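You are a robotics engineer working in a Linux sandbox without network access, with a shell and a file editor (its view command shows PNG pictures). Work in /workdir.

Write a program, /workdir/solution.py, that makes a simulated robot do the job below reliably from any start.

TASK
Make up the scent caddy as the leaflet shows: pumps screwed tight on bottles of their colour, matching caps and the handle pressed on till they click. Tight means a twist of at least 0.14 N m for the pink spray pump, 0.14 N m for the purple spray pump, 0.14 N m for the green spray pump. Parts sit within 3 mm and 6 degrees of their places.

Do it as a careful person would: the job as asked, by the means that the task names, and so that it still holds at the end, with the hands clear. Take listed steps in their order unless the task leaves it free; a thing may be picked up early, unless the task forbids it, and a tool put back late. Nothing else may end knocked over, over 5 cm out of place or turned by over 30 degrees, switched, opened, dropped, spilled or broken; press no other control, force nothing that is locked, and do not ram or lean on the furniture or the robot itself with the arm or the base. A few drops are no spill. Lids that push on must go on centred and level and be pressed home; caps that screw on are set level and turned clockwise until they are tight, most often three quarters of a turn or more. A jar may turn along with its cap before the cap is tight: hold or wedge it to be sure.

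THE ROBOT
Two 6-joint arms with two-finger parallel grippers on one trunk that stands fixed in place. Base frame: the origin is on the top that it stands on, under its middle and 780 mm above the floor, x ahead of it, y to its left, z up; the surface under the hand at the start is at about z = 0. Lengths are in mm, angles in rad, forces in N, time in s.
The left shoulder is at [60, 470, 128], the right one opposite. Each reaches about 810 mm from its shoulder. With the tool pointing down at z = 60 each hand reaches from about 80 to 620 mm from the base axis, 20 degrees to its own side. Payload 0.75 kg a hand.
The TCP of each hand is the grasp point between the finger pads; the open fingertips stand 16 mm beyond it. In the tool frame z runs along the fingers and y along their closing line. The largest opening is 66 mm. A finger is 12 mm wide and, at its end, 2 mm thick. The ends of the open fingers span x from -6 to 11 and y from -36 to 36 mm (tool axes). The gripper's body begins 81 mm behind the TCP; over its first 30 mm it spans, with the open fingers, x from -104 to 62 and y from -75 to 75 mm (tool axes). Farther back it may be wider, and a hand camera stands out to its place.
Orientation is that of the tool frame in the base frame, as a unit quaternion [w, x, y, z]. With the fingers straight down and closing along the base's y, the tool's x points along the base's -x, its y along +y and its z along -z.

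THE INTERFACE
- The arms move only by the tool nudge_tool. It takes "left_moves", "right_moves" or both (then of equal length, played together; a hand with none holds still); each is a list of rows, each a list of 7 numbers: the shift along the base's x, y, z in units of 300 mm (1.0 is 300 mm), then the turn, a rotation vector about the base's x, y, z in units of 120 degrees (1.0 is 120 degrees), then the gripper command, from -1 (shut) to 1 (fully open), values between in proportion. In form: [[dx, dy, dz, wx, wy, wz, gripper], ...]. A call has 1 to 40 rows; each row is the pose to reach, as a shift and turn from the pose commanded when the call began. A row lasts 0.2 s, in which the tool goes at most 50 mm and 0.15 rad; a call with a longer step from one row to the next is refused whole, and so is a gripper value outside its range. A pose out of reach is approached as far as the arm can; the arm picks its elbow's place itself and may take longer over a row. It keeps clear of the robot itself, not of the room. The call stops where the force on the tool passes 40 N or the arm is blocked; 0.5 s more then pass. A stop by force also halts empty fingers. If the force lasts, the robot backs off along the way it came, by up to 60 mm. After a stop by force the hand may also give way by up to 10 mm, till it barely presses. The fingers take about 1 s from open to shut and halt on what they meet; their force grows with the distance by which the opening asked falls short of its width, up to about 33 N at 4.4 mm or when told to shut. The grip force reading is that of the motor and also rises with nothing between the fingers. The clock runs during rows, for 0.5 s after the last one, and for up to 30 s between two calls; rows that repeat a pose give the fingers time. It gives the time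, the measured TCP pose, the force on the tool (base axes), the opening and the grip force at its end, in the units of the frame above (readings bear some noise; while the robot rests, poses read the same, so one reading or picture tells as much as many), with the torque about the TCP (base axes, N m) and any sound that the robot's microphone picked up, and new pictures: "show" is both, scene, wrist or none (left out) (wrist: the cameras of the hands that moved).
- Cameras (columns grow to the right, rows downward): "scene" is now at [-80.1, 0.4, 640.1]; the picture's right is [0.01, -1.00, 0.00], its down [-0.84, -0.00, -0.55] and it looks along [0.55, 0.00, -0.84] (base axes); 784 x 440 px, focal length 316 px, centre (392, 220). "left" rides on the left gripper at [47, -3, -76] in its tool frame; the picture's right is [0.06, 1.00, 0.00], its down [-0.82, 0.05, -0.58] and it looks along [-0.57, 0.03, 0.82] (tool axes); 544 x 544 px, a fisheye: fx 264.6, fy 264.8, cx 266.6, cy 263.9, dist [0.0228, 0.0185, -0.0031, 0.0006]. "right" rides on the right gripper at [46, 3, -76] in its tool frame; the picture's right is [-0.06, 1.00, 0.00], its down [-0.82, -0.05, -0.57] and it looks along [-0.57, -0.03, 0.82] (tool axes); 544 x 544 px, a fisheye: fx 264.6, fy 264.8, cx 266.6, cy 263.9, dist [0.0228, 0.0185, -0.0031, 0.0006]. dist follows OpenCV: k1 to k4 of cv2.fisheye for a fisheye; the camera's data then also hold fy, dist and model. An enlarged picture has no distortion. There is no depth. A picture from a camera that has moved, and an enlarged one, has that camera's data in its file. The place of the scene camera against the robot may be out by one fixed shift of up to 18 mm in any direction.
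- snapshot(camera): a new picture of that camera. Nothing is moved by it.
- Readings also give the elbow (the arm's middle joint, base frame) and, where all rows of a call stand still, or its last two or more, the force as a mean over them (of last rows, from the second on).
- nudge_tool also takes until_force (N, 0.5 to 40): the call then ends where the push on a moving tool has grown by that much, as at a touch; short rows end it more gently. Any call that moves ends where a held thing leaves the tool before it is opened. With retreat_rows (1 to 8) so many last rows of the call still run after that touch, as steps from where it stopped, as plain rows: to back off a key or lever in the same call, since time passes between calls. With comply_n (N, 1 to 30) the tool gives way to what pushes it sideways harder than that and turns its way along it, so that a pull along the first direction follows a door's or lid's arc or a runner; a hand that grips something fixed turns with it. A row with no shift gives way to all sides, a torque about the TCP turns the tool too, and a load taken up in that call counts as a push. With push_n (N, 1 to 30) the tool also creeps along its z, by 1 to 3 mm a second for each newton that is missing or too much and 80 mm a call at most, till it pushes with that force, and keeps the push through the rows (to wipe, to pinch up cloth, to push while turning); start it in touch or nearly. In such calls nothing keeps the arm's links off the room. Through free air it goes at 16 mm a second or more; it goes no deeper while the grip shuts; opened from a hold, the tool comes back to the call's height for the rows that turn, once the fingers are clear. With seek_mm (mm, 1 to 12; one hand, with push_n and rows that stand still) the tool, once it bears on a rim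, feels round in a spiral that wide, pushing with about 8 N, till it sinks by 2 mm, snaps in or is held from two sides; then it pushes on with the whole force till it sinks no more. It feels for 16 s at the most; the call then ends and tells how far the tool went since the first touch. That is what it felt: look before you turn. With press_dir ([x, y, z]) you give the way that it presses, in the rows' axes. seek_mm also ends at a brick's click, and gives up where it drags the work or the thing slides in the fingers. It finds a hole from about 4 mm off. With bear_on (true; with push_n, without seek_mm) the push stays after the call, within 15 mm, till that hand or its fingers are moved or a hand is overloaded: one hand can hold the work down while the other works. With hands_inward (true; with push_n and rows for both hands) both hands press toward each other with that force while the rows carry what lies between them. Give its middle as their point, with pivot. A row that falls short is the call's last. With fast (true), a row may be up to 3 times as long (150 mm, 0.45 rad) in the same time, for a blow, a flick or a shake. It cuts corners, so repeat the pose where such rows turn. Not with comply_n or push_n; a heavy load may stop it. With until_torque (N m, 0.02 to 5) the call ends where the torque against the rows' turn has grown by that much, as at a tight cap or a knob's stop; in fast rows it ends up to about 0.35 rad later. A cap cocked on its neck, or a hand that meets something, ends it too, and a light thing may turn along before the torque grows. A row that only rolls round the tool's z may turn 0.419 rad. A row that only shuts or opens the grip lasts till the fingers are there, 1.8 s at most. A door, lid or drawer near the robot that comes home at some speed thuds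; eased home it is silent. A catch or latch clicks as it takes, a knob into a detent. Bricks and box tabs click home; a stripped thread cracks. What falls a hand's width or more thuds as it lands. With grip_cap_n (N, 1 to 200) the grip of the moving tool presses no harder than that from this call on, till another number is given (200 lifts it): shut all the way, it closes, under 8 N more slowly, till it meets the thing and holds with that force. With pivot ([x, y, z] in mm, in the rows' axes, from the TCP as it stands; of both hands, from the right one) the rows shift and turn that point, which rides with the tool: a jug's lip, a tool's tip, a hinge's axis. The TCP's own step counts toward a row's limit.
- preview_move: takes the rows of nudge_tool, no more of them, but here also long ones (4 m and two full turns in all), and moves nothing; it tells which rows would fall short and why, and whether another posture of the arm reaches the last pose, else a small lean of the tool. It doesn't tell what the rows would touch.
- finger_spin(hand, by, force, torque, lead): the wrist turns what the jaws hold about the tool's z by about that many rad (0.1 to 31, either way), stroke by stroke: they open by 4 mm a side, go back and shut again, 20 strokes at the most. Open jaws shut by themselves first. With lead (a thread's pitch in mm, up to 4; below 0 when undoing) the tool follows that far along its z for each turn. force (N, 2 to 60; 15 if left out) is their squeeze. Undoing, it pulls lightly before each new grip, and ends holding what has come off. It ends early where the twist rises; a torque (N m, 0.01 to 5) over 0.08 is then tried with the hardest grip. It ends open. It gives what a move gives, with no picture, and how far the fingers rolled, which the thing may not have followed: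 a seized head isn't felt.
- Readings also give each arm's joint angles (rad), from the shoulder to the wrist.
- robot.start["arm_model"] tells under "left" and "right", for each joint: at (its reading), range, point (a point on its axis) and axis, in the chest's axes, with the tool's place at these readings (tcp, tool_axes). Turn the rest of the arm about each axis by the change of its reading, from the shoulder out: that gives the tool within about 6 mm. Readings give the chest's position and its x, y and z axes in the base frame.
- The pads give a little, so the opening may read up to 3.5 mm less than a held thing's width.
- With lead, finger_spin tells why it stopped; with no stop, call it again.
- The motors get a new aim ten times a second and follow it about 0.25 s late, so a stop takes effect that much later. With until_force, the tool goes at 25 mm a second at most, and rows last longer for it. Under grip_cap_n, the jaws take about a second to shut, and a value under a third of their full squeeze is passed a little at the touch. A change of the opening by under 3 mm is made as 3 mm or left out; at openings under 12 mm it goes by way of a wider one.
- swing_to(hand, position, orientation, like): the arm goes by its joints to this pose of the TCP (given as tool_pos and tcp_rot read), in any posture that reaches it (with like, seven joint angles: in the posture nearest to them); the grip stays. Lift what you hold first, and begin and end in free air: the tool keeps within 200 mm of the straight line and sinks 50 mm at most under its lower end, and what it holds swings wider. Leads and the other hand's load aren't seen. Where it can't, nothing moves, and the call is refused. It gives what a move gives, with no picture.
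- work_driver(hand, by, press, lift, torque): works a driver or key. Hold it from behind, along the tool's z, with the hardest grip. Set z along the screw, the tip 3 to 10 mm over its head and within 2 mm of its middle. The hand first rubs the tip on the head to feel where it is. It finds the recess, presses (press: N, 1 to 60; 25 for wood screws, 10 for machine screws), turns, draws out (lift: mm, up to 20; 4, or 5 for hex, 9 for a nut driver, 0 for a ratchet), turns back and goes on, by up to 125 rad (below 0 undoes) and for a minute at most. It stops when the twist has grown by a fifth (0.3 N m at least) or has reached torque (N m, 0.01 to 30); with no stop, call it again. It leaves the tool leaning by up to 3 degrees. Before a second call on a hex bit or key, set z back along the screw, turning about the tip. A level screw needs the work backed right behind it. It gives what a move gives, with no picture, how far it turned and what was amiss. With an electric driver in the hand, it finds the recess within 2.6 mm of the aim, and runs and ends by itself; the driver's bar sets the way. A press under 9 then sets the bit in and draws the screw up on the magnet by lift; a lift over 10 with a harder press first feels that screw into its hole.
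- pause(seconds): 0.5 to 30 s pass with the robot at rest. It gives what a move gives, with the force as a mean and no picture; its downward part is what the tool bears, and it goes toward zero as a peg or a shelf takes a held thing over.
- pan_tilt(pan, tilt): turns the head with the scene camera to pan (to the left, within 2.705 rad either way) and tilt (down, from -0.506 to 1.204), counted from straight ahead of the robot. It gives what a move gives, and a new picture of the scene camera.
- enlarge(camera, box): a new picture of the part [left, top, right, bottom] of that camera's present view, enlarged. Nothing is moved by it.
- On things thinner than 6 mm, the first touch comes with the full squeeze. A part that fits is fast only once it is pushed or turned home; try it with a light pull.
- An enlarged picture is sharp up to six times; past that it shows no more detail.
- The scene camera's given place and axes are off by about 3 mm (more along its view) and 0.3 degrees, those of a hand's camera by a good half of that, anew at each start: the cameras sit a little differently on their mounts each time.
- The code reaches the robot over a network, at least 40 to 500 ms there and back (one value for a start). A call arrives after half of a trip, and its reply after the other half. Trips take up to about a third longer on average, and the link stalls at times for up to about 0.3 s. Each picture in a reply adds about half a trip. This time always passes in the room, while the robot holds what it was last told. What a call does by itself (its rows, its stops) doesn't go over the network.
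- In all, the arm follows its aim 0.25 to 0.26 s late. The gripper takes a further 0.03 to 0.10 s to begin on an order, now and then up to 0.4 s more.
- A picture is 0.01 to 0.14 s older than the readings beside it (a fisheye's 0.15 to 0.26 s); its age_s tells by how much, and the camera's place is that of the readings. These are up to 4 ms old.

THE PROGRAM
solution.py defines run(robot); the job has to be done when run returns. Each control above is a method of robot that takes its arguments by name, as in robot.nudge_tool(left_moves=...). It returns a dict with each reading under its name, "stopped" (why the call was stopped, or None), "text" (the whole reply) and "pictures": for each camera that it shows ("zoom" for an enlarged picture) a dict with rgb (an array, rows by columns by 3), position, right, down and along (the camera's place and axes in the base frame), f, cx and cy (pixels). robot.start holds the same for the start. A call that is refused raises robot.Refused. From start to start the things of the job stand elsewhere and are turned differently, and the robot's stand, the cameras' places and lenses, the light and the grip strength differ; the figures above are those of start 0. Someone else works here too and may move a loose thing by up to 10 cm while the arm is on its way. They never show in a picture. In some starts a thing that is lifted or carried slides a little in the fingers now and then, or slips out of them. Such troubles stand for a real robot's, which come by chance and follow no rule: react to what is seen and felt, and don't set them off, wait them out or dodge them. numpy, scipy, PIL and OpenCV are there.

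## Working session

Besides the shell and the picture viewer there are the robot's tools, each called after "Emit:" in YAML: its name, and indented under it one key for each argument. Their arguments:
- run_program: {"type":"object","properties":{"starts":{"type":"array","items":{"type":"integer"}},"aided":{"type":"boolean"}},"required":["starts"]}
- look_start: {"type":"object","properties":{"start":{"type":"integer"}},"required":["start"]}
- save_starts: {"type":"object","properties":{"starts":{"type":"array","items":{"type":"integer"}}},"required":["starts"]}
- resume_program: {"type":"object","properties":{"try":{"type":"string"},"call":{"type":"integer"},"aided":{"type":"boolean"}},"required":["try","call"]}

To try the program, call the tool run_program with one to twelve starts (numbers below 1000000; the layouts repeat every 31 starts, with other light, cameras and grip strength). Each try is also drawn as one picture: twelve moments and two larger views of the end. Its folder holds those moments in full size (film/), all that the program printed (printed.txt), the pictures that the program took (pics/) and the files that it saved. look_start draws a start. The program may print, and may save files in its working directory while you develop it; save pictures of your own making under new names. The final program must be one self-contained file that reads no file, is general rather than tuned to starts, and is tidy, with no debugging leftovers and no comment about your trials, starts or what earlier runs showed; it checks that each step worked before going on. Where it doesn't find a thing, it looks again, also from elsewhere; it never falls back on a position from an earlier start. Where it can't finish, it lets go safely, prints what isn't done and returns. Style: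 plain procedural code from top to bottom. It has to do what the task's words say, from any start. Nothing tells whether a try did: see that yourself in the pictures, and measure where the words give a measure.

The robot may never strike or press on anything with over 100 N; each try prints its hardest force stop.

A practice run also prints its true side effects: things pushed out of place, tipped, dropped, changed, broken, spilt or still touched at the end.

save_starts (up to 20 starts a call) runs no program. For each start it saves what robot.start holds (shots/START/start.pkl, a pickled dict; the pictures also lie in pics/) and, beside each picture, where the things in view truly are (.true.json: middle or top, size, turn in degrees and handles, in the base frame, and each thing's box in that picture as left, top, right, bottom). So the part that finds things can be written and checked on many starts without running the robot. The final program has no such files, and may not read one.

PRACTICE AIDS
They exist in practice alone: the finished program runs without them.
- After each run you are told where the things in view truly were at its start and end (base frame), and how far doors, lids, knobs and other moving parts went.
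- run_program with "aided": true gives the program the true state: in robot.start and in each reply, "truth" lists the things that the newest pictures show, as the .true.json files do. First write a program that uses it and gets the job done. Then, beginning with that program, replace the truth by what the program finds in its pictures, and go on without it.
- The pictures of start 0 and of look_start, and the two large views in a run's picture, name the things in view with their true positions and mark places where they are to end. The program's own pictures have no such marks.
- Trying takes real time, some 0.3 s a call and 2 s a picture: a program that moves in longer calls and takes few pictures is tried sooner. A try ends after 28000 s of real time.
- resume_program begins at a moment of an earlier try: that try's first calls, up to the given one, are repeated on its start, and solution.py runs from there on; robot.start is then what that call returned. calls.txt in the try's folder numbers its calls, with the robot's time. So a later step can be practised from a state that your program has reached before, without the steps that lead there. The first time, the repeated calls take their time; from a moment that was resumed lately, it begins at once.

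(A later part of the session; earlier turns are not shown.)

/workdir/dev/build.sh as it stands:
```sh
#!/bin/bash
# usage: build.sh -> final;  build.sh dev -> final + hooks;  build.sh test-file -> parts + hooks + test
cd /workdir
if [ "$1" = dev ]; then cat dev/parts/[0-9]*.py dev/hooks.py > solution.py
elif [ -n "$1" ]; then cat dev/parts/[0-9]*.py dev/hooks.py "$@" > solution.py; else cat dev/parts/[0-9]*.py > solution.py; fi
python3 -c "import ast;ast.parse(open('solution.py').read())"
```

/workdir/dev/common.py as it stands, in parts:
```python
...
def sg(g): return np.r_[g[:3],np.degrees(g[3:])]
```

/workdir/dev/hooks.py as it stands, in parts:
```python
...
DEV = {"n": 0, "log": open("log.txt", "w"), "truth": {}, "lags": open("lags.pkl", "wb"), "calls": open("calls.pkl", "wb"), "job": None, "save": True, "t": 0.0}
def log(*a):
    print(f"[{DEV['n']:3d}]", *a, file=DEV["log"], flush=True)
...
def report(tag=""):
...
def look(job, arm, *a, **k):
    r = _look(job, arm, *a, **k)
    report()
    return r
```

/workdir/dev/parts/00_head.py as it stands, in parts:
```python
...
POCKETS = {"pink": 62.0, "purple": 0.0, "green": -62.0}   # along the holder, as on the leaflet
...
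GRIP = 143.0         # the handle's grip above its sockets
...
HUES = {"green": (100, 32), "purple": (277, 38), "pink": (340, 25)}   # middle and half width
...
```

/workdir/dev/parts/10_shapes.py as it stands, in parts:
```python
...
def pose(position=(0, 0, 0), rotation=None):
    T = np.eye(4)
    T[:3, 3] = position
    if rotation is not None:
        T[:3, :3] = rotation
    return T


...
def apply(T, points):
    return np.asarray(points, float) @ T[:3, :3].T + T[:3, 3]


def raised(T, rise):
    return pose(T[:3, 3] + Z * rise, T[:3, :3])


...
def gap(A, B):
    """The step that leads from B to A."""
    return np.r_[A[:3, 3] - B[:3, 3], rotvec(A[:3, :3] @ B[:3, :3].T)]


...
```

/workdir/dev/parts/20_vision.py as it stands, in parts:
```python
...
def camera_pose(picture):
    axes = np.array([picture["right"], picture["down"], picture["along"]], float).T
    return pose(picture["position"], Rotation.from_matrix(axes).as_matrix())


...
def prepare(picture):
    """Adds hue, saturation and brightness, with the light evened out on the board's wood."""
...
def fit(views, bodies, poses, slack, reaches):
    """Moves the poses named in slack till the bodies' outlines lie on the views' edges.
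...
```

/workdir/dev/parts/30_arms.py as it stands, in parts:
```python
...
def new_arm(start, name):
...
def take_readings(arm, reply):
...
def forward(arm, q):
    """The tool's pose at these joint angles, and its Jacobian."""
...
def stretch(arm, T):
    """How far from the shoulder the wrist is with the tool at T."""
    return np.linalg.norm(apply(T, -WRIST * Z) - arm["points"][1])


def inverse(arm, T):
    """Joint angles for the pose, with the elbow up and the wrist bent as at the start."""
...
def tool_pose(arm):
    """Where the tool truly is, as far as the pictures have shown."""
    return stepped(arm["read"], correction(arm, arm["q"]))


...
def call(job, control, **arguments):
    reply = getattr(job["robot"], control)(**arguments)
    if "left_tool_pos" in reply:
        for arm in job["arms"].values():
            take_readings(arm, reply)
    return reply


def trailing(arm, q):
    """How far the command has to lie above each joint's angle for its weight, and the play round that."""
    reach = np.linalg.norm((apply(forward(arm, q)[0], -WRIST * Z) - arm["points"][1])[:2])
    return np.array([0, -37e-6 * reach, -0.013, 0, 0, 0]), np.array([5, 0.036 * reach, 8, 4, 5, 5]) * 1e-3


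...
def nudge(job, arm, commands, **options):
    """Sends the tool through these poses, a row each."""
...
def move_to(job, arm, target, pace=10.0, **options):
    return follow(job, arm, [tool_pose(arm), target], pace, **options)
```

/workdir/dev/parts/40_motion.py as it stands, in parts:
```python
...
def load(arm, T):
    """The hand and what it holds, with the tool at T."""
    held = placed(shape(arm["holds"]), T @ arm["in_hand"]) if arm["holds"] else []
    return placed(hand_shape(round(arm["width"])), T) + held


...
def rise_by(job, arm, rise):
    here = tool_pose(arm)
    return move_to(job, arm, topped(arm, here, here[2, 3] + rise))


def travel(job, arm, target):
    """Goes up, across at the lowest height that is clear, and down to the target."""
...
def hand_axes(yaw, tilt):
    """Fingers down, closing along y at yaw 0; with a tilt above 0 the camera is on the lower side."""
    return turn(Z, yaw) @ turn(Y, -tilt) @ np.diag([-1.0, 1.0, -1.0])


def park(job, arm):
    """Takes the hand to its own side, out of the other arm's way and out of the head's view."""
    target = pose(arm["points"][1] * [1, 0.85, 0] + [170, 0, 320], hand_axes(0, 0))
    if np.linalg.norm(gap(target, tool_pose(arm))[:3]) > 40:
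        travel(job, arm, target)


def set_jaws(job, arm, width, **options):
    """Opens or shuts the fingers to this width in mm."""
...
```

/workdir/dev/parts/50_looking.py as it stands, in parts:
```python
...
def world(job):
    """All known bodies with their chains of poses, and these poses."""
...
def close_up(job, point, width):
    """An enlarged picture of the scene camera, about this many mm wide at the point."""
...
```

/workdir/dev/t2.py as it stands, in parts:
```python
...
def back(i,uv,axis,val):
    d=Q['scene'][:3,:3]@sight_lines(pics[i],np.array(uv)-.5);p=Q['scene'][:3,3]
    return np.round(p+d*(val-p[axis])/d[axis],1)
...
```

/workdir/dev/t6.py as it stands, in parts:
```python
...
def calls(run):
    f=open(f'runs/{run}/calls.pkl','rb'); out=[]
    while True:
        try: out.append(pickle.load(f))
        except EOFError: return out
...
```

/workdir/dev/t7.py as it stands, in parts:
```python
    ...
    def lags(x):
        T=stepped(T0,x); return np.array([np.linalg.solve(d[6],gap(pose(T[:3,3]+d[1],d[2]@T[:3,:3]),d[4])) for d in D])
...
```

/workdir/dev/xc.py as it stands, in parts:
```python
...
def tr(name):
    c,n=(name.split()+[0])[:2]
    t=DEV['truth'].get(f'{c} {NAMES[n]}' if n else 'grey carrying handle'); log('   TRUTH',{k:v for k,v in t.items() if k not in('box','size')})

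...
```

```bash
cd /workdir && grep -n "push_n\|TRUTH\|text:" runs/016_start0/log.txt | sed -n '/push_n/,$p' | sed "s/'name': //; s/  */ /g" | cut -c1-260 | grep -B1 -A3 push_n | head -150
```

```text
695:[477] t=762 nudge_tool right [ 0. 0. 0. -0. 0. 0.] {'push_n': 5, 'press_dir': [0, 0, -1]} -> [337.5 42.2 141. ] F [-0.1 -0.8 6.2] w 23.4 
696:[477] text: 
699:[479] TRUTH {'pink dust cap', 'centre': [335.0, 45.0, 126.0], 'yaw': 138.0, 'tilt': 1, 'foot_top_z': [113.0, 140.0]}
700:[480] t=766 nudge_tool right [ 0. 0. 0. -0. 0. -0.] {'push_n': 10, 'press_dir': [0, 0, -1]} -> [338.9 43.4 140.8] F [ 2. 2.2 11.3] w 23.0 
701:[480] text: 
704:[482] TRUTH {'pink dust cap', 'centre': [337.0, 47.0, 127.0], 'yaw': 136.0, 'tilt': 2, 'foot_top_z': [113.0, 140.0]}
705:[483] t=771 nudge_tool right [ 0. 0. 0. -0. -0. -0.] {'push_n': 15, 'press_dir': [0, 0, -1]} -> [339.8 44.9 137.1] F [ 2.3 0.7 16.2] w 22.2 
706:[483] text: 
709:[485] TRUTH {'pink dust cap', 'centre': [336.0, 46.0, 126.0], 'yaw': 126.0, 'tilt': 3, 'foot_top_z': [112.0, 140.0]}
710:[486] t=775 nudge_tool right [ 0. 0. 0. -0. -0. -0.] {'push_n': 20, 'press_dir': [0, 0, -1]} -> [340.7 47.7 132.9] F [-0.4 1.7 22. ] w 22.2 
711:[486] text: 
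714:[488] TRUTH {'pink dust cap', 'centre': [337.0, 49.0, 126.0], 'yaw': 127.0, 'tilt': 5, 'foot_top_z': [112.0, 141.0]}
715:[489] t=779 nudge_tool right [ 0. 0. 0. 0. -0. -0.] {'push_n': 25, 'press_dir': [0, 0, -1]} -> [342.4 50.9 133.2] F [ 1.5 0.7 25.8] w 22.2 
716:[489] text: 
719:[491] TRUTH {'pink dust cap', 'centre': [339.0, 52.0, 127.0], 'yaw': 127.0, 'tilt': 5, 'foot_top_z': [113.0, 142.0]}
723:[495] TRUTH {'pink dust cap', 'centre': [334.0, 41.0, 126.0], 'yaw': 124.0, 'tilt': 0, 'foot_top_z': [113.0, 139.0]}
--
769:[529] TRUTH {'purple dust cap', 'centre': [334.0, -20.0, 126.0], 'yaw': 16.0, 'tilt': 1, 'foot_top_z': [113.0, 139.0]}
770:[530] t=838 nudge_tool right [ 0. 0. 0. 0. -0. -0.] {'push_n': 5, 'press_dir': [0, 0, -1]} -> [335.5 -20.8 132.4] F [2.3 2. 7.9] w 23.8 
771:[530] text: 
774:[532] TRUTH {'purple dust cap', 'centre': [334.0, -21.0, 126.0], 'yaw': 16.0, 'tilt': 1, 'foot_top_z': [113.0, 139.0]}
775:[533] t=842 nudge_tool right [0. 0. 0. 0. 0. 0.] {'push_n': 10, 'press_dir': [0, 0, -1]} -> [336. -20.3 131.1] F [ 2.1 2.9 11.9] w 23.8 {'heard': 'snap'}
776:[533] text: heard: snap
779:[535] TRUTH {'purple dust cap', 'centre': [334.0, -20.0, 125.0], 'yaw': 15.0, 'tilt': 0, 'foot_top_z': [112.0, 138.0]}
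780:[536] t=846 nudge_tool right [0. 0. 0. 0. 0. 0.] {'push_n': 15, 'press_dir': [0, 0, -1]} -> [336.6 -19.6 130.7] F [ 0.9 -0.2 16.5] w 23.8 
781:[536] text: 
784:[538] TRUTH {'purple dust cap', 'centre': [335.0, -19.0, 125.0], 'yaw': 15.0, 'tilt': 0, 'foot_top_z': [112.0, 138.0]}
785:[539] t=850 nudge_tool right [ 0. 0. 0. -0. 0. 0.] {'push_n': 20, 'press_dir': [0, 0, -1]} -> [337.4 -18.2 131. ] F [-1. -1.6 22.3] w 23.8 
786:[539] text: 
789:[541] TRUTH {'purple dust cap', 'centre': [336.0, -17.0, 125.0], 'yaw': 15.0, 'tilt': 1, 'foot_top_z': [112.0, 138.0]}
790:[542] t=855 nudge_tool right [ 0. 0. 0. -0. 0. 0.] {'push_n': 25, 'press_dir': [0, 0, -1]} -> [337.6 -17.4 131.4] F [-1.9 -2.7 26.6] w 23.8 
791:[542] text: 
794:[544] TRUTH {'purple dust cap', 'centre': [337.0, -15.0, 125.0], 'yaw': 15.0, 'tilt': 2, 'foot_top_z': [112.0, 139.0]}
798:[548] TRUTH {'purple dust cap', 'centre': [334.0, -20.0, 125.0], 'yaw': 15.0, 'tilt': 0, 'foot_top_z': [112.0, 138.0]}
--
844:[582] TRUTH {'green dust cap', 'centre': [333.0, -82.0, 130.0], 'yaw': -76.0, 'tilt': 5, 'foot_top_z': [115.0, 144.0]}
845:[583] t=908 nudge_tool right [ 0. 0. 0. -0. 0. -0.] {'push_n': 5, 'press_dir': [0, 0, -1]} -> [336.8 -79.4 131.3] F [ 0.1 -0.2 5.5] w 23.8 
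846:[583] text: 
849:[585] TRUTH {'green dust cap', 'centre': [335.0, -81.0, 126.0], 'yaw': -77.0, 'tilt': 1, 'foot_top_z': [113.0, 140.0]}
850:[586] t=912 nudge_tool right [ 0. 0. 0. 0. -0. -0.] {'push_n': 10, 'press_dir': [0, 0, -1]} -> [337.2 -79. 129.4] F [ 1.4 2.3 12.3] w 23.8 
851:[586] text: 
854:[588] TRUTH {'green dust cap', 'centre': [335.0, -80.0, 126.0], 'yaw': -77.0, 'tilt': 1, 'foot_top_z': [113.0, 140.0]}
855:[589] t=917 nudge_tool right [ 0. 0. 0. 0. 0. -0.] {'push_n': 15, 'press_dir': [0, 0, -1]} -> [337.1 -78.8 129.1] F [ 0.8 -0.5 15.9] w 23.8 
856:[589] text: 
859:[591] TRUTH {'green dust cap', 'centre': [335.0, -80.0, 126.0], 'yaw': -77.0, 'tilt': 1, 'foot_top_z': [113.0, 140.0]}
860:[592] t=921 nudge_tool right [0. 0. 0. 0. 0. 0.] {'push_n': 20, 'press_dir': [0, 0, -1]} -> [336.8 -79. 129.1] F [-0.7 -1.6 22. ] w 23.8 
861:[592] text: 
864:[594] TRUTH {'green dust cap', 'centre': [335.0, -80.0, 126.0], 'yaw': -77.0, 'tilt': 1, 'foot_top_z': [113.0, 140.0]}
865:[595] t=925 nudge_tool right [0. 0. 0. 0. 0. 0.] {'push_n': 25, 'press_dir': [0, 0, -1]} -> [336.9 -79.4 129.5] F [-3. -3.5 26.6] w 23.8 
866:[595] text: 
869:[597] TRUTH {'green dust cap', 'centre': [335.0, -80.0, 126.0], 'yaw': -77.0, 'tilt': 1, 'foot_top_z': [113.0, 140.0]}
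873:[601] TRUTH {'green dust cap', 'centre': [334.0, -82.0, 126.0], 'yaw': -84.0, 'tilt': 0, 'foot_top_z': [113.0, 139.0]}
--
920:[636] TRUTH {'grey carrying handle', 'centre': [335.0, -20.0, 117.0], 'yaw': -90.0, 'tilt': 0, 'foot_top_z': [42.0, 192.0]}
921:[637] t=986 nudge_tool left [ 0. 0. 0. 0. 0. -0.] {'push_n': 5, 'press_dir': [0, 0, -1]} -> [335.6 -21.8 187.8] F [-0.4 1. 7.5] w 14.9 
922:[637] text: 
925:[639] TRUTH {'grey carrying handle', 'centre': [335.0, -21.0, 115.0], 'yaw': -90.0, 'tilt': 0, 'foot_top_z': [40.0, 190.0]}
926:[640] t=991 nudge_tool left [ 0. 0. 0. 0. -0. -0.] {'push_n': 10, 'press_dir': [0, 0, -1]} -> [335.7 -20.7 187.2] F [ 1.4 -1.1 11.8] w 14.9 
927:[640] text: 
930:[642] TRUTH {'grey carrying handle', 'centre': [335.0, -21.0, 115.0], 'yaw': -90.0, 'tilt': 0, 'foot_top_z': [40.0, 190.0]}
931:[643] t=995 nudge_tool left [ 0. 0. 0. 0. -0. -0.] {'push_n': 15, 'press_dir': [0, 0, -1]} -> [336.2 -21.8 186.3] F [-0.4 1.2 17.1] w 14.9 
932:[643] text: 
935:[645] TRUTH {'grey carrying handle', 'centre': [336.0, -22.0, 115.0], 'yaw': -90.0, 'tilt': 1, 'foot_top_z': [39.0, 191.0]}
936:[646] t=999 nudge_tool left [0. 0. 0. 0. 0. 0.] {'push_n': 20, 'press_dir': [0, 0, -1]} -> [336.6 -21.8 186.4] F [-0.7 5.2 22.5] w 14.9 
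937:[646] text: 
940:[648] TRUTH {'grey carrying handle', 'centre': [336.0, -22.0, 115.0], 'yaw': -90.0, 'tilt': 1, 'foot_top_z': [39.0, 191.0]}
941:[649] t=1004 nudge_tool left [ 0. 0. 0. 0. 0. -0.] {'push_n': 25, 'press_dir': [0, 0, -1]} -> [340.2 -21.8 186.1] F [-1.2 8.4 27.5] w 14.9 
942:[649] text: 
945:[651] TRUTH {'grey carrying handle', 'centre': [338.0, -22.0, 115.0], 'yaw': -90.0, 'tilt': 2, 'foot_top_z': [39.0, 192.0]}
949:[655] TRUTH {'grey carrying handle', 'centre': [335.0, -20.0, 115.0], 'yaw': -90.0, 'tilt': 0, 'foot_top_z': [40.0, 190.0]}
```

```bash
cd /workdir && ls runs/016_start0 | grep -v "^fit_"; cat runs/016_start0/printed.txt | grep -v '^$' | tail -40 | cut -c1-400
```

```text
calls.pkl
calls.txt
film
film.png
lags.pkl
log.txt
pics
printed.txt
solution.py
```

```bash
cd /workdir && cat dev/t6.py dev/t5.py
cat > /tmp/a.py <<'E'
exec(open('/workdir/dev/common.py').read())
f=open('runs/016_start0/calls.pkl','rb');C=[]
while True:
    try: C.append(pickle.load(f))
    except EOFError: break
s=pickle.load(open('shots/0/start.pkl','rb'))
for a,b,side in((489,494,'right'),(542,547,'right'),(595,600,'right'),(649,654,'left')):
    arm=new_arm(s,side)
    for i in range(a-12,b):
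        c,k,r=C[i-1]
        if c!='nudge_tool': continue
        take_readings(arm,r); J=forward(arm,arm['q'])[1]
        F=np.array(r.get(side+'_mean force',arm['force']))
        print(i,k.get('push_n'),arm['read'][:3,3],arm['q']*1000,'tau',J.T@np.r_[F/1000,arm['moment']],arm['width'])
    print()
E
python3 /tmp/a.py
```

```text
exec(open('/workdir/dev/common.py').read())
from scipy.optimize import least_squares
def calls(run):
    f=open(f'runs/{run}/calls.pkl','rb'); out=[]
    while True:
        try: out.append(pickle.load(f))
        except EOFError: return out
if __name__=='__main__':
    st=pickle.load(open('shots/0/start.pkl','rb'))
    C=calls('012_start0')
    for side,lo,hi in(('left',0,160),('right',0,120)):
        arm=new_arm(st,side); D=[]; cum=np.zeros(3); R=np.eye(3); T0=arm['read'].copy()
        for i,(c,a,r) in enumerate(C[lo:hi]):
            if c=='nudge_tool' and side+'_moves' in a:
                row=np.array(a[side+'_moves'][-1]); cum=cum+row[:3]*300; R=spin(np.radians(row[3:6]*120))@R
                take_readings(arm,r); J=forward(arm,arm['q'])[1]
                tau=J.T@np.r_[arm['force']/1000,arm['moment']]
                D.append((i+1,cum,R,arm['q'].copy(),arm['read'].copy(),tau,J,abs(row[:6]).max()>0))
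        def lags(x):
            T=stepped(T0,x); return np.array([np.linalg.solve(d[6],gap(pose(T[:3,3]+d[1],d[2]@T[:3,:3]),d[4])) for d in D])
        L=lags(np.zeros(6))
        print(side)
        for d,l in zip(D,L): print(d[0],int(d[7]),'lag',(l*1000).round(),'tau',d[5],'q',d[3])
exec(open('/workdir/dev/common.py').read())
st=pickle.load(open('shots/0/start.pkl','rb'))
def mkjob(s):
    st=pickle.load(open(f'shots/{s}/start.pkl','rb'))
    job={'arms':{h:new_arm(st,h) for h in('left','right')},'poses':{}}
    NAMES={"bottle":"scent bottle","pump":"spray pump","cap":"dust cap"}
    T=truth(s); h=T['white bottle holder']['centre']; P=job['poses']; P['board']=pose([h[0],h[1],0])
    for c in HUES:
        for n,dz in(('bottle',9),('pump',85),('cap',None)):
            t=T[f'{c} {NAMES[n]}']
            if not t['tilt']: P[f'{c} {n}']=pose([*t['centre'][:2],dz or t['foot_top_z'][0]])
            else: P[f'{c} {n}']=pose([*t['centre'][:2],11.6],turn(X,90))@pose([0,0,-13])
    P['handle']=pose([*T['grey carrying handle']['centre'][:2],9])
    return job
def show(name,pl,start):
    if pl is None: print(name,None); return
    a=pl['arm']; out=[]
    for T in(start@pl['hold'],pl['goal']@pl['hold']):
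        out.append(f"tilt {180-lean(T):.0f} camdir {np.degrees(np.arctan2(-T[1,0],-T[0,0])):.0f} low {T[2,0]<0} q {inverse(a,T)} s {stretch(a,T):.0f}")
    print(name,a['name'],f"{pl['cost']:.1f}",pl['width'],*out,sep=' | ')
if __name__=='__main__':
  for s in (0,1,2):
    job=mkjob(s);P=job['poses'];print(P['board'][:3,3])
    for k,z,order in(('bottle',13.5,['green','purple','pink']),('pump',98,['pink','purple','green']),('cap',114,['pink','purple','green']),('handle',39,[''])):
        for c in order:
            name=(c+' '+k).strip(); goal=P['board']@pose([0,POCKETS.get(c,0),z])
            t=time.time(); pl=plan_carry(job,name,P[name],goal); print(f'{time.time()-t:.1f}s',end=' '); show(name,pl,P[name]); P[name]=goal
477 5 [334.   46.1 138.7] [1101.  539. 1145.  -66. 1040.   87.] tau [-0.21 -3.52 -2.96 -0.18 -1.07 -0.06] 23.4
480 10 [335.3  47.2 138.3] [1101.  531. 1166.  -70. 1007.   89.] tau [-0.17 -5.93 -4.61 -0.21 -1.36 -0.07] 23.0
483 15 [336.2  48.6 134.6] [1101.  525. 1196.  -72.  960.   93.] tau [-0.35 -7.91 -5.66 -0.25 -1.49 -0.03] 22.2
486 20 [337.4  51.6 130.4] [1101.  524. 1220.  -75.  911.   96.] tau [ -0.22 -10.92  -7.26  -0.23  -1.66  -0.02] 22.2
489 25 [339.   54.8 130.3] [1103.  522. 1229.  -79.  880.   99.] tau [ -0.06 -14.8   -9.85  -0.3   -2.3   -0.02] 22.2
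492 None [334.8  51.8 109.9] [1105.  545. 1250.  -73.  876.  110.] tau [-0.07 -9.99 -6.78  0.05 -1.68  0.09] 45.1
493 None [328.6  39.7 125.8] [1105.  543. 1169.  -65. 1056.   99.] tau [ 0.37  1.32  0.72  0.12 -0.01  0.05] 45.1

530 5 [332.9 -19.5 130.8] [1035.  367. 1440.  -31.  969.   21.] tau [-0.17 -4.01 -3.63 -0.09 -1.2  -0.02] 23.8
533 10 [333.3 -18.9 129.5] [1035.  363. 1450.  -31.  949.   23.] tau [-0.19 -5.39 -4.63 -0.1  -1.31 -0.03] 23.8
536 15 [333.8 -18.4 129.3] [1035.  358. 1464.  -33.  925.   23.] tau [-0.15 -7.85 -5.53 -0.07 -1.03 -0.04] 23.8
539 20 [334.9 -16.6 129.5] [1035.  356. 1471.  -33.  904.   24.] tau [ -0.13 -10.81  -7.01  -0.15  -1.01  -0.12] 23.8
542 25 [335.6 -14.9 129.9] [1035.  354. 1477.  -33.  887.   24.] tau [  0.03 -13.68  -8.64  -0.07  -1.15  -0.04] 23.8
545 None [333.3 -17.4 110.2] [1037.  382. 1491.  -33.  885.   24.] tau [-0.13 -7.16 -4.79 -0.21 -0.85  0.02] 44.8
546 None [327.  -27.8 138.2] [1037.  358. 1414.  -30. 1058.   23.] tau [ 0.1   1.91  1.04 -0.   -0.05 -0.01] 44.8

583 5 [335.4 -78.7 129.9] [ 972.  384. 1370.  -38. 1309.  -44.] tau [ 0.1  -3.36 -2.35  0.01 -0.32 -0.07] 23.8
586 10 [335.9 -78.4 128.1] [ 972.  382. 1379.  -38. 1295.  -44.] tau [-0.02 -5.12 -3.55 -0.04 -0.22 -0.05] 23.8
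589 15 [336.3 -78.  128. ] [ 972.  379. 1384.  -38. 1283.  -44.] tau [ 0.3  -7.33 -4.66  0.06  0.03 -0.07] 23.8
592 20 [336.4 -77.9 128. ] [ 972.  372. 1398.  -38. 1265.  -44.] tau [ 0.09 -9.71 -5.85 -0.02  0.27 -0.1 ] 23.8
595 25 [336.6 -77.5 128.4] [ 972.  368. 1403.  -38. 1257.  -44.] tau [  0.3  -12.29  -7.08   0.06   0.54  -0.17] 23.8
598 None [336.3 -78.5 129. ] [ 972.  367. 1403.  -40. 1262.  -44.] tau [-0.07 -0.68 -0.25 -0.05  0.21  0.04] 45.0
599 None [333.3 -82.5 159.8] [ 972.  335. 1346.  -38. 1354.  -45.] tau [ 0.13  1.74  0.9   0.08 -0.2   0.07] 45.0

637 5 [335.5 -22.7 184.8] [ 949.  403. 1267.  382. 1011. -817.] tau [-0.13 -4.08 -2.83  0.33 -0.53 -0.05] 14.9
640 10 [335.5 -22.7 184.7] [ 948.  396. 1281.  389.  993. -826.] tau [-0.34 -6.12 -4.49  0.61 -0.87  0.04] 14.9
643 15 [336.  -23.6 183.9] [ 948.  387. 1304.  401.  960. -840.] tau [-0.53 -8.21 -5.57  0.76 -0.9   0.04] 14.9
646 20 [336.5 -23.5 183.8] [ 946.  380. 1319.  412.  941. -852.] tau [ -0.67 -11.91  -7.24   1.1   -0.77   0.05] 14.9
649 25 [340.2 -23.5 183.8] [ 939.  377. 1333.  426.  913. -864.] tau [ -1.18 -14.97  -8.9    1.44  -1.     0.11] 14.9
652 None [338.9 -21.5 155.5] [ 942.  408. 1360.  414.  901. -866.] tau [-0.23 -6.73 -3.51  0.34  0.02  0.02] 37.9
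653 None [334.3 -16.3 184.4] [ 948.  408. 1241.  354. 1075. -782.] tau [-0.56  2.81  1.95 -0.45  0.3  -0.02] 38.1
```

```bash
cd /workdir && cat > /tmp/a.py <<'E'
exec(open('/workdir/dev/common.py').read())
def rd(p):
    f=open(p,'rb');C=[]
    while True:
        try: C.append(pickle.load(f))
        except EOFError: return C
C=[c for c in rd('runs/016_start0/calls.pkl') if c[0]=='nudge_tool']; L=rd('runs/016_start0/lags.pkl')
print(len(C),len(L))
s=pickle.load(open('shots/0/start.pkl','rb'))
for side in('left','right'):
    arm=new_arm(s,side); D=[]
    for (c,k,r),l in zip(C,L):
        if l[1]!=side: continue
        if 'push_n' in k: break
        take_readings(arm,r); J=forward(arm,arm['q'])[1]
        tau=J.T@np.r_[arm['force']/1000,arm['moment']]
        D.append(np.r_[l[2]-l[3]-trailing(arm,l[3])[0],tau])
    D=np.array(D)
    for j in range(6):
        x,y=D[:,j],D[:,6+j]; ok=abs(x)<.05
        p=np.polyfit(x[ok],y[ok],1); print(side,j,'K',-p[0].round(1),'off',p[1].round(2),'res',np.std(y[ok]-np.polyval(p,x[ok])).round(2),'sd lag',np.std(x[ok]).round(4))
E
python3 /tmp/a.py; sed -n '625,657p' runs/016_start0/calls.txt | cut -c1-150
```

```text
287 287
left 0 K 23.0 off -0.09 res 0.3 sd lag 0.0052
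left 1 K 87.9 off -0.63 res 1.16 sd lag 0.0111
left 2 K 104.9 off -0.01 res 1.31 sd lag 0.0081
left 3 K -4.1 off 0.06 res 0.19 sd lag 0.0054
left 4 K -5.9 off -0.32 res 0.84 sd lag 0.0068
left 5 K 6.3 off -0.03 res 0.05 sd lag 0.0064
right 0 K 12.3 off 0.05 res 0.28 sd lag 0.0054
right 1 K 29.8 off -0.24 res 0.85 sd lag 0.0125
right 2 K -27.0 off -0.91 res 1.54 sd lag 0.0125
right 3 K 0.9 off 0.02 res 0.13 sd lag 0.0098
right 4 K 25.1 off -0.45 res 1.0 sd lag 0.0171
right 5 K 4.9 off -0.01 res 0.08 sd lag 0.0087
625 973.0 s nudge_tool
626 973.2 s snapshot
627 973.6 s enlarge
628 976.0 s nudge_tool
629 976.3 s snapshot
630 976.6 s enlarge
631 979.0 s nudge_tool
632 979.3 s snapshot
633 979.7 s enlarge
634 982.2 s nudge_tool
635 982.5 s snapshot
636 982.9 s enlarge
637 986.5 s nudge_tool
638 986.7 s snapshot
639 987.1 s enlarge
640 990.8 s nudge_tool
641 991.0 s snapshot
642 991.4 s enlarge
643 995.0 s nudge_tool
644 995.2 s snapshot
645 995.6 s enlarge
646 999.4 s nudge_tool
647 999.6 s snapshot
648 1000.0 s enlarge
649 1003.6 s nudge_tool
650 1003.9 s snapshot
651 1004.3 s enlarge
652 1007.0 s nudge_tool
653 1009.8 s nudge_tool
654 1010.0 s snapshot
655 1010.4 s enlarge
656 1016.8 s nudge_tool
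657 1017.0 s enlarge
```

```bash
cd /workdir && cat > dev/x4.py <<'E'
def resumed(robot):
    s=dict(robot.start); s['pictures']={c:robot.snapshot(camera=c)['pictures'][c] for c in('left','right','scene')}
    job={'robot':robot,'arms':{h:new_arm(s,h) for h in('left','right')},'poses':{}}; DEV['job']=job
    P=job['poses']; P['board']=pose([335,-20,0])
    for c in HUES:
        for n,z in(('bottle',13),('pump',94.5),('cap',113)): P[f'{c} {n}']=pose([335,-20+POCKETS[c],z])
    P['handle']=pose([335,-20,40])
    job['scene']=prepare(s['pictures']['scene']); job['head']=camera_pose(job['scene'])
    for v in ([(job['scene'],['head'])],None):
        v=v or [(close_up(job,apply(P['board'],[10,y,30]),450),['head']) for y in(-200,200)]
        b,p=world(job); job['head']=fit(v,b,p,{'head':[10,10,10,.4,.4,.4]},[12,6,3,3])['poses']['head']; report()
    for arm in job['arms'].values(): look(job,arm,reaches=(40,30,20,12,6,3,3))
    return job
K=np.array([43,265,227,10,37,10.4])
def press(job,name,arm,top,axes,forces):
    P=job['poses']
    for a in job['arms'].values():
        if a is not arm: park(job,a)
    G=pose(top,axes)@pose([-2,0,-16])
    set_jaws(job,arm,0,grip_cap_n=200)
    travel(job,arm,raised(P[name]@G,35))
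    for rise in (22,12,5,-1):
        look(job,arm,[name],spot=apply(P[name],top)); log('   err',sg(gap(P[name]@G,tool_pose(arm))))
        move_to(job,arm,raised(P[name]@G,rise))
    look(job,arm,[name],spot=apply(P[name],top)); log('   err',sg(gap(P[name]@G,tool_pose(arm)))); tr(name)
    q0=inverse(arm,arm['sent']); J=forward(arm,arm['q'])[1]; tip=arm['read'][:3,2]*16
    tau=J.T@np.r_[-Z,np.cross(tip,-Z)]/1000; f0=0
    log('   tau',tau*100,'dx',sg(J@(tau/K))*10)
    for f in forces+[0]:
        r=nudge(job,arm,[forward(arm,q0+tau*g/K)[0] for g in np.r_[np.linspace(f0,f,5)[1:],f,f,f]]); f0=f
        log('   PRESS',f,'lag',(inverse(arm,arm['sent'])-arm['q'])*1000,'F',r.get(arm['name']+'_mean force'),'tau',J.T@np.r_[arm['force']/1000,arm['moment']]*10)
        call(job,'snapshot',camera='scene'); tr(name)
    rise_by(job,arm,40)
def run(robot):
    job=resumed(robot); P=job['poses']; A=job['arms']
    press(job,'handle',A['right'],[0,0,GRIP+7],hand_axes(-120,-25) if 0 else hand_axes(60,25),[8,14,20,26,32,37])
    press(job,'green cap',A['right'],[0,0,26],hand_axes(0,0),[8,14,20,26,32]) if 0 else None
    print('\n'*3000)
E
cat > /tmp/a.py <<'E'
exec(open('/workdir/dev/common.py').read())
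s=pickle.load(open('shots/0/start.pkl','rb')); arm=new_arm(s,'right')
for yaw,t in((60,25),(60,-25),(-120,25)):
    T=pose([335,-20,190],hand_axes(yaw,t))@pose([-2,0,-16]); print(yaw,t,stretch(arm,T),inverse(arm,T))
E
python3 /tmp/a.py
```

```text
60 25 508.88120580057466 [ 1.02  0.27  1.34  0.01  1.09 -0.04]
60 -25 671.812953851261 [ 1.03  0.98  0.2  -0.01  2.4  -0.03]
-120 25 669.1180086588423 [ 1.03  0.98  0.2  -0.01  2.4   3.11]
```

```bash
cd /workdir && python3 - <<'E'
s=open('dev/x4.py').read()
s=s.replace("G=pose(top,axes)@pose([-2,0,-16])","G=pose(top,axes)@pose([-2 if abs(axes[2,2])>.99 else -8,0,-16])")
s=s.replace("hand_axes(-120,-25) if 0 else hand_axes(60,25)","hand_axes(60,25)")
s=s.replace("    press(job,'green cap',A['right'],[0,0,26],hand_axes(0,0),[8,14,20,26,32]) if 0 else None\n","")
open('dev/x4.py','w').write(s)
E
cat dev/xc.py dev/x4.py > /tmp/x.py; dev/build.sh /tmp/x.py
```

```text
(no output)
```

Emit:
resume_program:
  try: "016_start0"
  call: 656
  aided: true

```text
start 0: the program ran to its end; ended at 1061 s after 38 calls; force stops 0; side effects: none; picture: runs/017_start0/film.png
truly, at the start (base frame, mm): pink scent bottle middle [305.0, 225.0, 57.0], turned -90.0 degrees; purple scent bottle middle [305.0, 150.0, 57.0], turned -90.0 degrees; green scent bottle middle [305.0, 300.0, 57.0], turned -90.0 degrees; pink spray pump middle [385.0, -327.0, 71.0], turned -90.0 degrees; purple spray pump middle [385.0, -265.0, 71.0], turned -90.0 degrees; green spray pump middle [385.0, -203.0, 71.0], turned -90.0 degrees; pink dust cap middle [352.0, -383.0, 22.0], turned 173.0 degrees; purple dust cap middle [290.0, -265.0, 22.0], turned -90.0 degrees; green dust cap middle [290.0, -203.0, 22.0], turned -90.0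 degrees; grey carrying handle middle [420.0, 225.0, 84.0], turned -90.0 degrees; white bottle holder middle [335.0, -20.0, 31.0], turned -90.0 degrees; scent sprayer board middle [345.0, -20.0, 43.0], turned -90.0 degrees; leaflet middle [630.0, 150.0, 133.0], turned -90.0 degrees; bunch of keys middle [207.0, -444.0, 4.0], turned -90.0 degrees; spray head middle [624.0, -415.0, 111.0], turned 152.0 degrees; heat dial middle [674.0, -214.0, 101.0], turned to 0.0 degrees (shut 0.0, open 270.0)
truly, at the end (base frame, mm): pink scent bottle middle [335.0, 41.0, 61.0], turned -90.0 degrees; purple scent bottle middle [334.0, -21.0, 61.0], turned -90.0 degrees; green scent bottle middle [334.0, -83.0, 61.0], turned -90.0 degrees; pink spray pump middle [335.0, 41.0, 80.0], turned -104.0 degrees; purple spray pump middle [334.0, -21.0, 80.0], turned -96.0 degrees; green spray pump middle [334.0, -83.0, 80.0], turned -103.0 degrees; pink dust cap middle [335.0, 41.0, 126.0], turned 124.0 degrees; purple dust cap middle [334.0, -21.0, 125.0], turned 15.0 degrees; green dust cap middle [334.0, -83.0, 126.0], turned -85.0 degrees; grey carrying handle middle [334.0, -21.0, 114.0], turned -90.0 degrees; white bottle holder middle [334.0, -21.0, 31.0], turned -90.0 degrees; scent sprayer board middle [344.0, -20.0, 43.0], turned -90.0 degrees; leaflet middle [630.0, 150.0, 133.0], turned -90.0 degrees; heat dial middle [674.0, -214.0, 101.0], turned to 0.0 degrees (shut 0.0, open 270.0); red iron middle [692.0, -171.0, 129.0], turned 150.0 degrees
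truly, parts that move: heat dial turns from 0 (shut) to 270 (open) degrees: 0 at the start, 0 to 0 on the way, 0 at the end; left brass key turns from -60 (shut) to 60 (open) degrees: -60 at the start, -60 to -60 on the way, -60 at the end; right brass key turns from -60 (shut) to 60 (open) degrees: -60 at the start, -60 to -60 on the way, -60 at the end
```

```bash
cd /workdir && dev/lg 017_start0 '.' 'zzzz' 230 | tail -62
```

```text
[ 0] fit board=0.87/264
[ 2] fit board=0.86/1101
[ 3] fit left:[-2.3 3.1 3.2 -0.1 0.3 4.1] board=0.93/135 
[ 4] fit right:[0.6 2. 2.2 0.7 0.8 1. ] board=0.91/197 
[ 5] t=1023 right [0. 0. 0. 0. 0. 0.] {'grip_cap_n': 200} -> [ 227.3 -397.1 322.8] F [2.3 1.4 3.6] w 0.0 
[ 6] t=1028 right [108.3 383.6 -75.9 12.3 -23. 60.1] -> [335.9 -21. 238.7] F [-4.2 -7.9 -3.5] w 0.0 
[ 8] fit right:[-1.4 -1.3 1. -0.2 0. -0.1] handle:[ 0.1 0.5 0.1 -0.1 -0.1 -0.2] board=0.94/400 handle=0.96/801 
[ 8] err [ -0.3 3.1 -31.2 0.4 -0.7 0.3]
[ 9] t=1030 right [ -1.1 0.1 -13.3 -0.3 -0.5 0.3] -> [334.9 -19.3 226.4] F [3.5 3.1 2.8] w 0.0 
[ 11] fit right:[ 0.2 0.4 0.1 0.1 -0. 0. ] handle:[ 0.1 0. 0. -0. -0. -0. ] board=0.90/403 handle=0.96/765 
[ 11] err [ -0. 0.1 -18.6 0.4 0.4 -0.2]
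[ 12] t=1033 right [ 3. -4. -6.7 0.5 0.4 -0.8] -> [335. -19.9 213.2] F [3.3 7.3 2.1] w 0.0 
[ 14] fit right:[-0.2 -0.1 0. -0. -0. -0. ] handle:[-0. -0. 0. -0. -0. 0.] board=0.92/400 handle=0.96/731 
[ 14] err [ 0.4 1.1 -5. 0.4 -0.2 0. ]
[ 15] t=1036 right [-0.6 0.9 -1.4 0.5 -0.3 0.1] -> [335. -19.5 213.3] F [3.5 6.1 2.6] w 0.0 
[ 17] fit right:[ 0.1 0.1 0.1 0. -0. -0. ] handle:[ 0. 0. 0. -0. -0. -0.] board=0.93/395 handle=0.96/735 
[ 17] err [ 0. 0.7 -5.1 0.2 -0.2 0. ]
[ 18] t=1039 right [-1.2 0.5 -6.3 0.1 -0.3 0.2] -> [334.8 -19.9 210.7] F [3.6 7.3 4.4] w 0.0 
[ 20] fit right:[-0.1 -0.2 0.3 -0.1 -0. -0.1] handle:[ 0.1 0.2 0. -0. -0. -0. ] board=0.93/394 handle=0.97/717 
[ 20] err [ 0.4 1.5 -2.3 -0.4 0.1 0.1]
[ 20] TRUTH {[335, -20, 115], 'yaw': -90, 'tilt': 0, [40, 190]}
[ 20] tau [ 0. 53.5 39.4 0.2 9.4 0. ] dx [ -3.5 -5.2 -19.6 -3. 2. -0. ]
[ 21] t=1042 right [ -2.8 -4.2 -15.5 -2.4 1.6 -0. ] -> [333.3 -21.8 210.4] F [ 4.1 7.6 11.6] w 0.0 
[ 21] PRESS 8 lag [ 2.1 3.1 -10.2 0.8 21.3 -6.4] F [4.62, 8, 10.78] tau [ 2.6 -53.5 -60.6 1.4 -24.9 0.2]
[ 22] TRUTH {[334, -22, 115], 'yaw': -90, 'tilt': 0, [40, 191]}
[ 23] t=1045 right [ -2.2 -3.3 -11.5 -1.8 1.2 -0. ] -> [332.2 -22.7 210.2] F [ 3. 5.3 13.6] w 0.0 
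[ 23] PRESS 14 lag [ 2.1 17.2 2.2 -0.1 29.5 -6.4] F [3.03, 5.82, 13.97] tau [ 0.9 -68.8 -66.1 -0.1 -24.6 0.1]
[ 24] TRUTH {[333, -22, 115], 'yaw': -90, 'tilt': 1, [39, 191]}
[ 25] t=1047 right [ -2.4 -3.5 -11.3 -1.8 1.2 -0. ] -> [326.7 -21.1 210. ] F [ 2.1 7. 17.9] w 0.0 {'heard': 'snap'}
[ 25] PRESS 20 lag [-6.9 29.4 10.5 -3.9 37.8 -6.4] F [2.06, 6.29, 18.07] tau [ 9.5 -92.4 -86.3 4.1 -31.9 0.8]
[ 26] TRUTH {[330, -21, 115], 'yaw': -90, 'tilt': 2, [40, 190]}
[ 27] t=1050 right [ -2.5 -3.8 -11. -1.8 1.2 -0. ] -> [326.4 -21. 210. ] F [ 4.4 11. 25. ] w 0.0 
[ 27] PRESS 26 lag [-6.9 41.5 20.9 -4.7 52.1 -6.4] F [4.69, 11.62, 24.71] tau [ 10.2 -127.1 -123.5 3.6 -47.3 0.5]
[ 28] TRUTH {[330, -21, 115], 'yaw': -90, 'tilt': 3, [40, 191]}
[ 29] t=1052 right [ -2.6 -4. -10.8 -1.8 1.2 -0. ] -> [324.6 -21.2 210. ] F [ 5.2 11.3 30.7] w 0.0 
[ 29] PRESS 32 lag [-8.9 55.6 33.3 -8.5 61.3 -6.4] F [3.88, 10.35, 30.86] tau [ 8.1 -157.5 -147.7 3.6 -54.3 0.4]
[ 30] TRUTH {[329, -21, 115], 'yaw': -90, 'tilt': 3, [40, 191]}
[ 31] t=1055 right [-2.3 -3.5 -8.8 -1.5 1. -0. ] -> [323.5 -21.3 209.9] F [ 3.1 9.5 35.8] w 0.0 
[ 31] PRESS 37 lag [-9.9 65.7 41.9 -5.5 69. -6.4] F [3.83, 9.9, 34.83] tau [ 12.2 -188. -163.8 4.3 -55.5 0.5]
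[ 32] TRUTH {[328, -21, 115], 'yaw': -90, 'tilt': 4, [40, 191]}
[ 33] t=1058 right [14.7 22. 69.1 11.2 -7.2 0.1] -> [331.5 -21.4 210.8] F [1.1 1.5 1.7] w 0.0 
[ 33] PRESS 0 lag [ -1.9 -7.1 -27. 0.2 4.9 -6.4] F [0.69, 1.68, 1.68] tau [-0.3 -6. -8.6 -0.2 -3.3 -0.4]
[ 34] TRUTH {[334, -21, 114], 'yaw': -90, 'tilt': 0, [39, 189]}
[ 35] t=1060 right [ 0.1 -0.8 36.1 -0.4 0.3 -0.2] -> [330.7 -23.3 248.3] F [-5.4 -6.7 -3.7] w 0.0 
```

```bash
cd /workdir
python3 - <<'E'
s=open('dev/x4.py').read()
s=s.replace("    P['handle']=pose([335,-20,40])\n","    P['handle']=pose([420,225,9])\n")
s=s.replace("""        r=nudge(job,arm,[forward(arm,q0+tau*g/K)[0] for g in np.r_[np.linspace(f0,f,5)[1:],f,f,f]]); f0=f
""","""        back=pose((T0-apply(arm['read'],16*Z))*[1.5,1.5,0]*(f>0))
        r=nudge(job,arm,[back@forward(arm,q0+tau*g/K)[0] for g in np.r_[np.linspace(f0,f,5)[1:],f,f,f]]); f0=f
""").replace("f0=0\n","f0=0; T0=apply(arm['read'],16*Z)\n")
s=s.replace("    press(job,'handle',A['right'],[0,0,GRIP+7],hand_axes(60,25),[8,14,20,26,32,37])\n","""    press(job,'green cap',A['right'],[0,0,26],hand_axes(55,0),[6,10,14,18,22,26,30,34])
    press(job,'pink cap',A['left'],[0,0,26],hand_axes(-55,0),[6,10,14,18,22,26,30,34])
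""")
open('dev/x4.py','w').write(s)
E
cat dev/xc.py dev/x4.py > /tmp/x.py; dev/build.sh /tmp/x.py
```

```text
(no output)
```

Emit:
resume_program:
  try: "016_start0"
  call: 599
  aided: true

```text
start 0: the program ran to its end; ended at 1027 s after 78 calls; force stops 2, the hardest at 41 N; side effects: none; picture: runs/018_start0/film.png
truly, at the start (base frame, mm): pink scent bottle middle [305.0, 225.0, 57.0], turned -90.0 degrees; purple scent bottle middle [305.0, 150.0, 57.0], turned -90.0 degrees; green scent bottle middle [305.0, 300.0, 57.0], turned -90.0 degrees; pink spray pump middle [385.0, -327.0, 71.0], turned -90.0 degrees; purple spray pump middle [385.0, -265.0, 71.0], turned -90.0 degrees; green spray pump middle [385.0, -203.0, 71.0], turned -90.0 degrees; pink dust cap middle [352.0, -383.0, 22.0], turned 173.0 degrees; purple dust cap middle [290.0, -265.0, 22.0], turned -90.0 degrees; green dust cap middle [290.0, -203.0, 22.0], turned -90.0 degrees; grey carrying handle middle [420.0, 225.0, 84.0], turned -90.0 degrees; white bottle holder middle [335.0, -20.0, 31.0], turned -90.0 degrees; scent sprayer board middle [345.0, -20.0, 43.0], turned -90.0 degrees; leaflet middle [630.0, 150.0, 133.0], turned -90.0 degrees; bunch of keys middle [207.0, -444.0, 4.0], turned -90.0 degrees; spray head middle [624.0, -415.0, 111.0], turned 152.0 degrees; heat dial middle [674.0, -214.0, 101.0], turned to 0.0 degrees (shut 0.0, open 270.0)
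truly, at the end (base frame, mm): pink scent bottle middle [335.0, 42.0, 61.0], turned -91.0 degrees; purple scent bottle middle [335.0, -20.0, 61.0], turned -90.0 degrees; green scent bottle middle [335.0, -81.0, 61.0], turned -90.0 degrees; pink spray pump middle [335.0, 42.0, 80.0], turned -105.0 degrees; purple spray pump middle [335.0, -20.0, 80.0], turned -96.0 degrees; green spray pump middle [335.0, -81.0, 80.0], turned -103.0 degrees; pink dust cap middle [335.0, 42.0, 125.0], turned 123.0 degrees; purple dust cap middle [335.0, -20.0, 125.0], turned 15.0 degrees; green dust cap middle [335.0, -81.0, 125.0], turned -84.0 degrees; grey carrying handle middle [420.0, 225.0, 84.0], turned -90.0 degrees; white bottle holder middle [335.0, -20.0, 31.0], turned -90.0 degrees; scent sprayer board middle [344.0, -20.0, 43.0], turned -90.0 degrees; leaflet middle [630.0, 150.0, 133.0], turned -90.0 degrees; bunch of keys middle [207.0, -444.0, 4.0], turned -90.0 degrees; left brass key middle [200.0, -468.0, 2.0], turned to -60.0 degrees (shut -60.0, open 60.0); right brass key middle [231.0, -481.0, 2.0], turned to -60.0 degrees (shut -60.0, open 60.0)
truly, parts that move: heat dial turns from 0 (shut) to 270 (open) degrees: 0 at the start, 0 to 0 on the way, 0 at the end; left brass key turns from -60 (shut) to 60 (open) degrees: -60 at the start, -60 to -60 on the way, -60 at the end; right brass key turns from -60 (shut) to 60 (open) degrees: -60 at the start, -60 to -60 on the way, -60 at the end
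```

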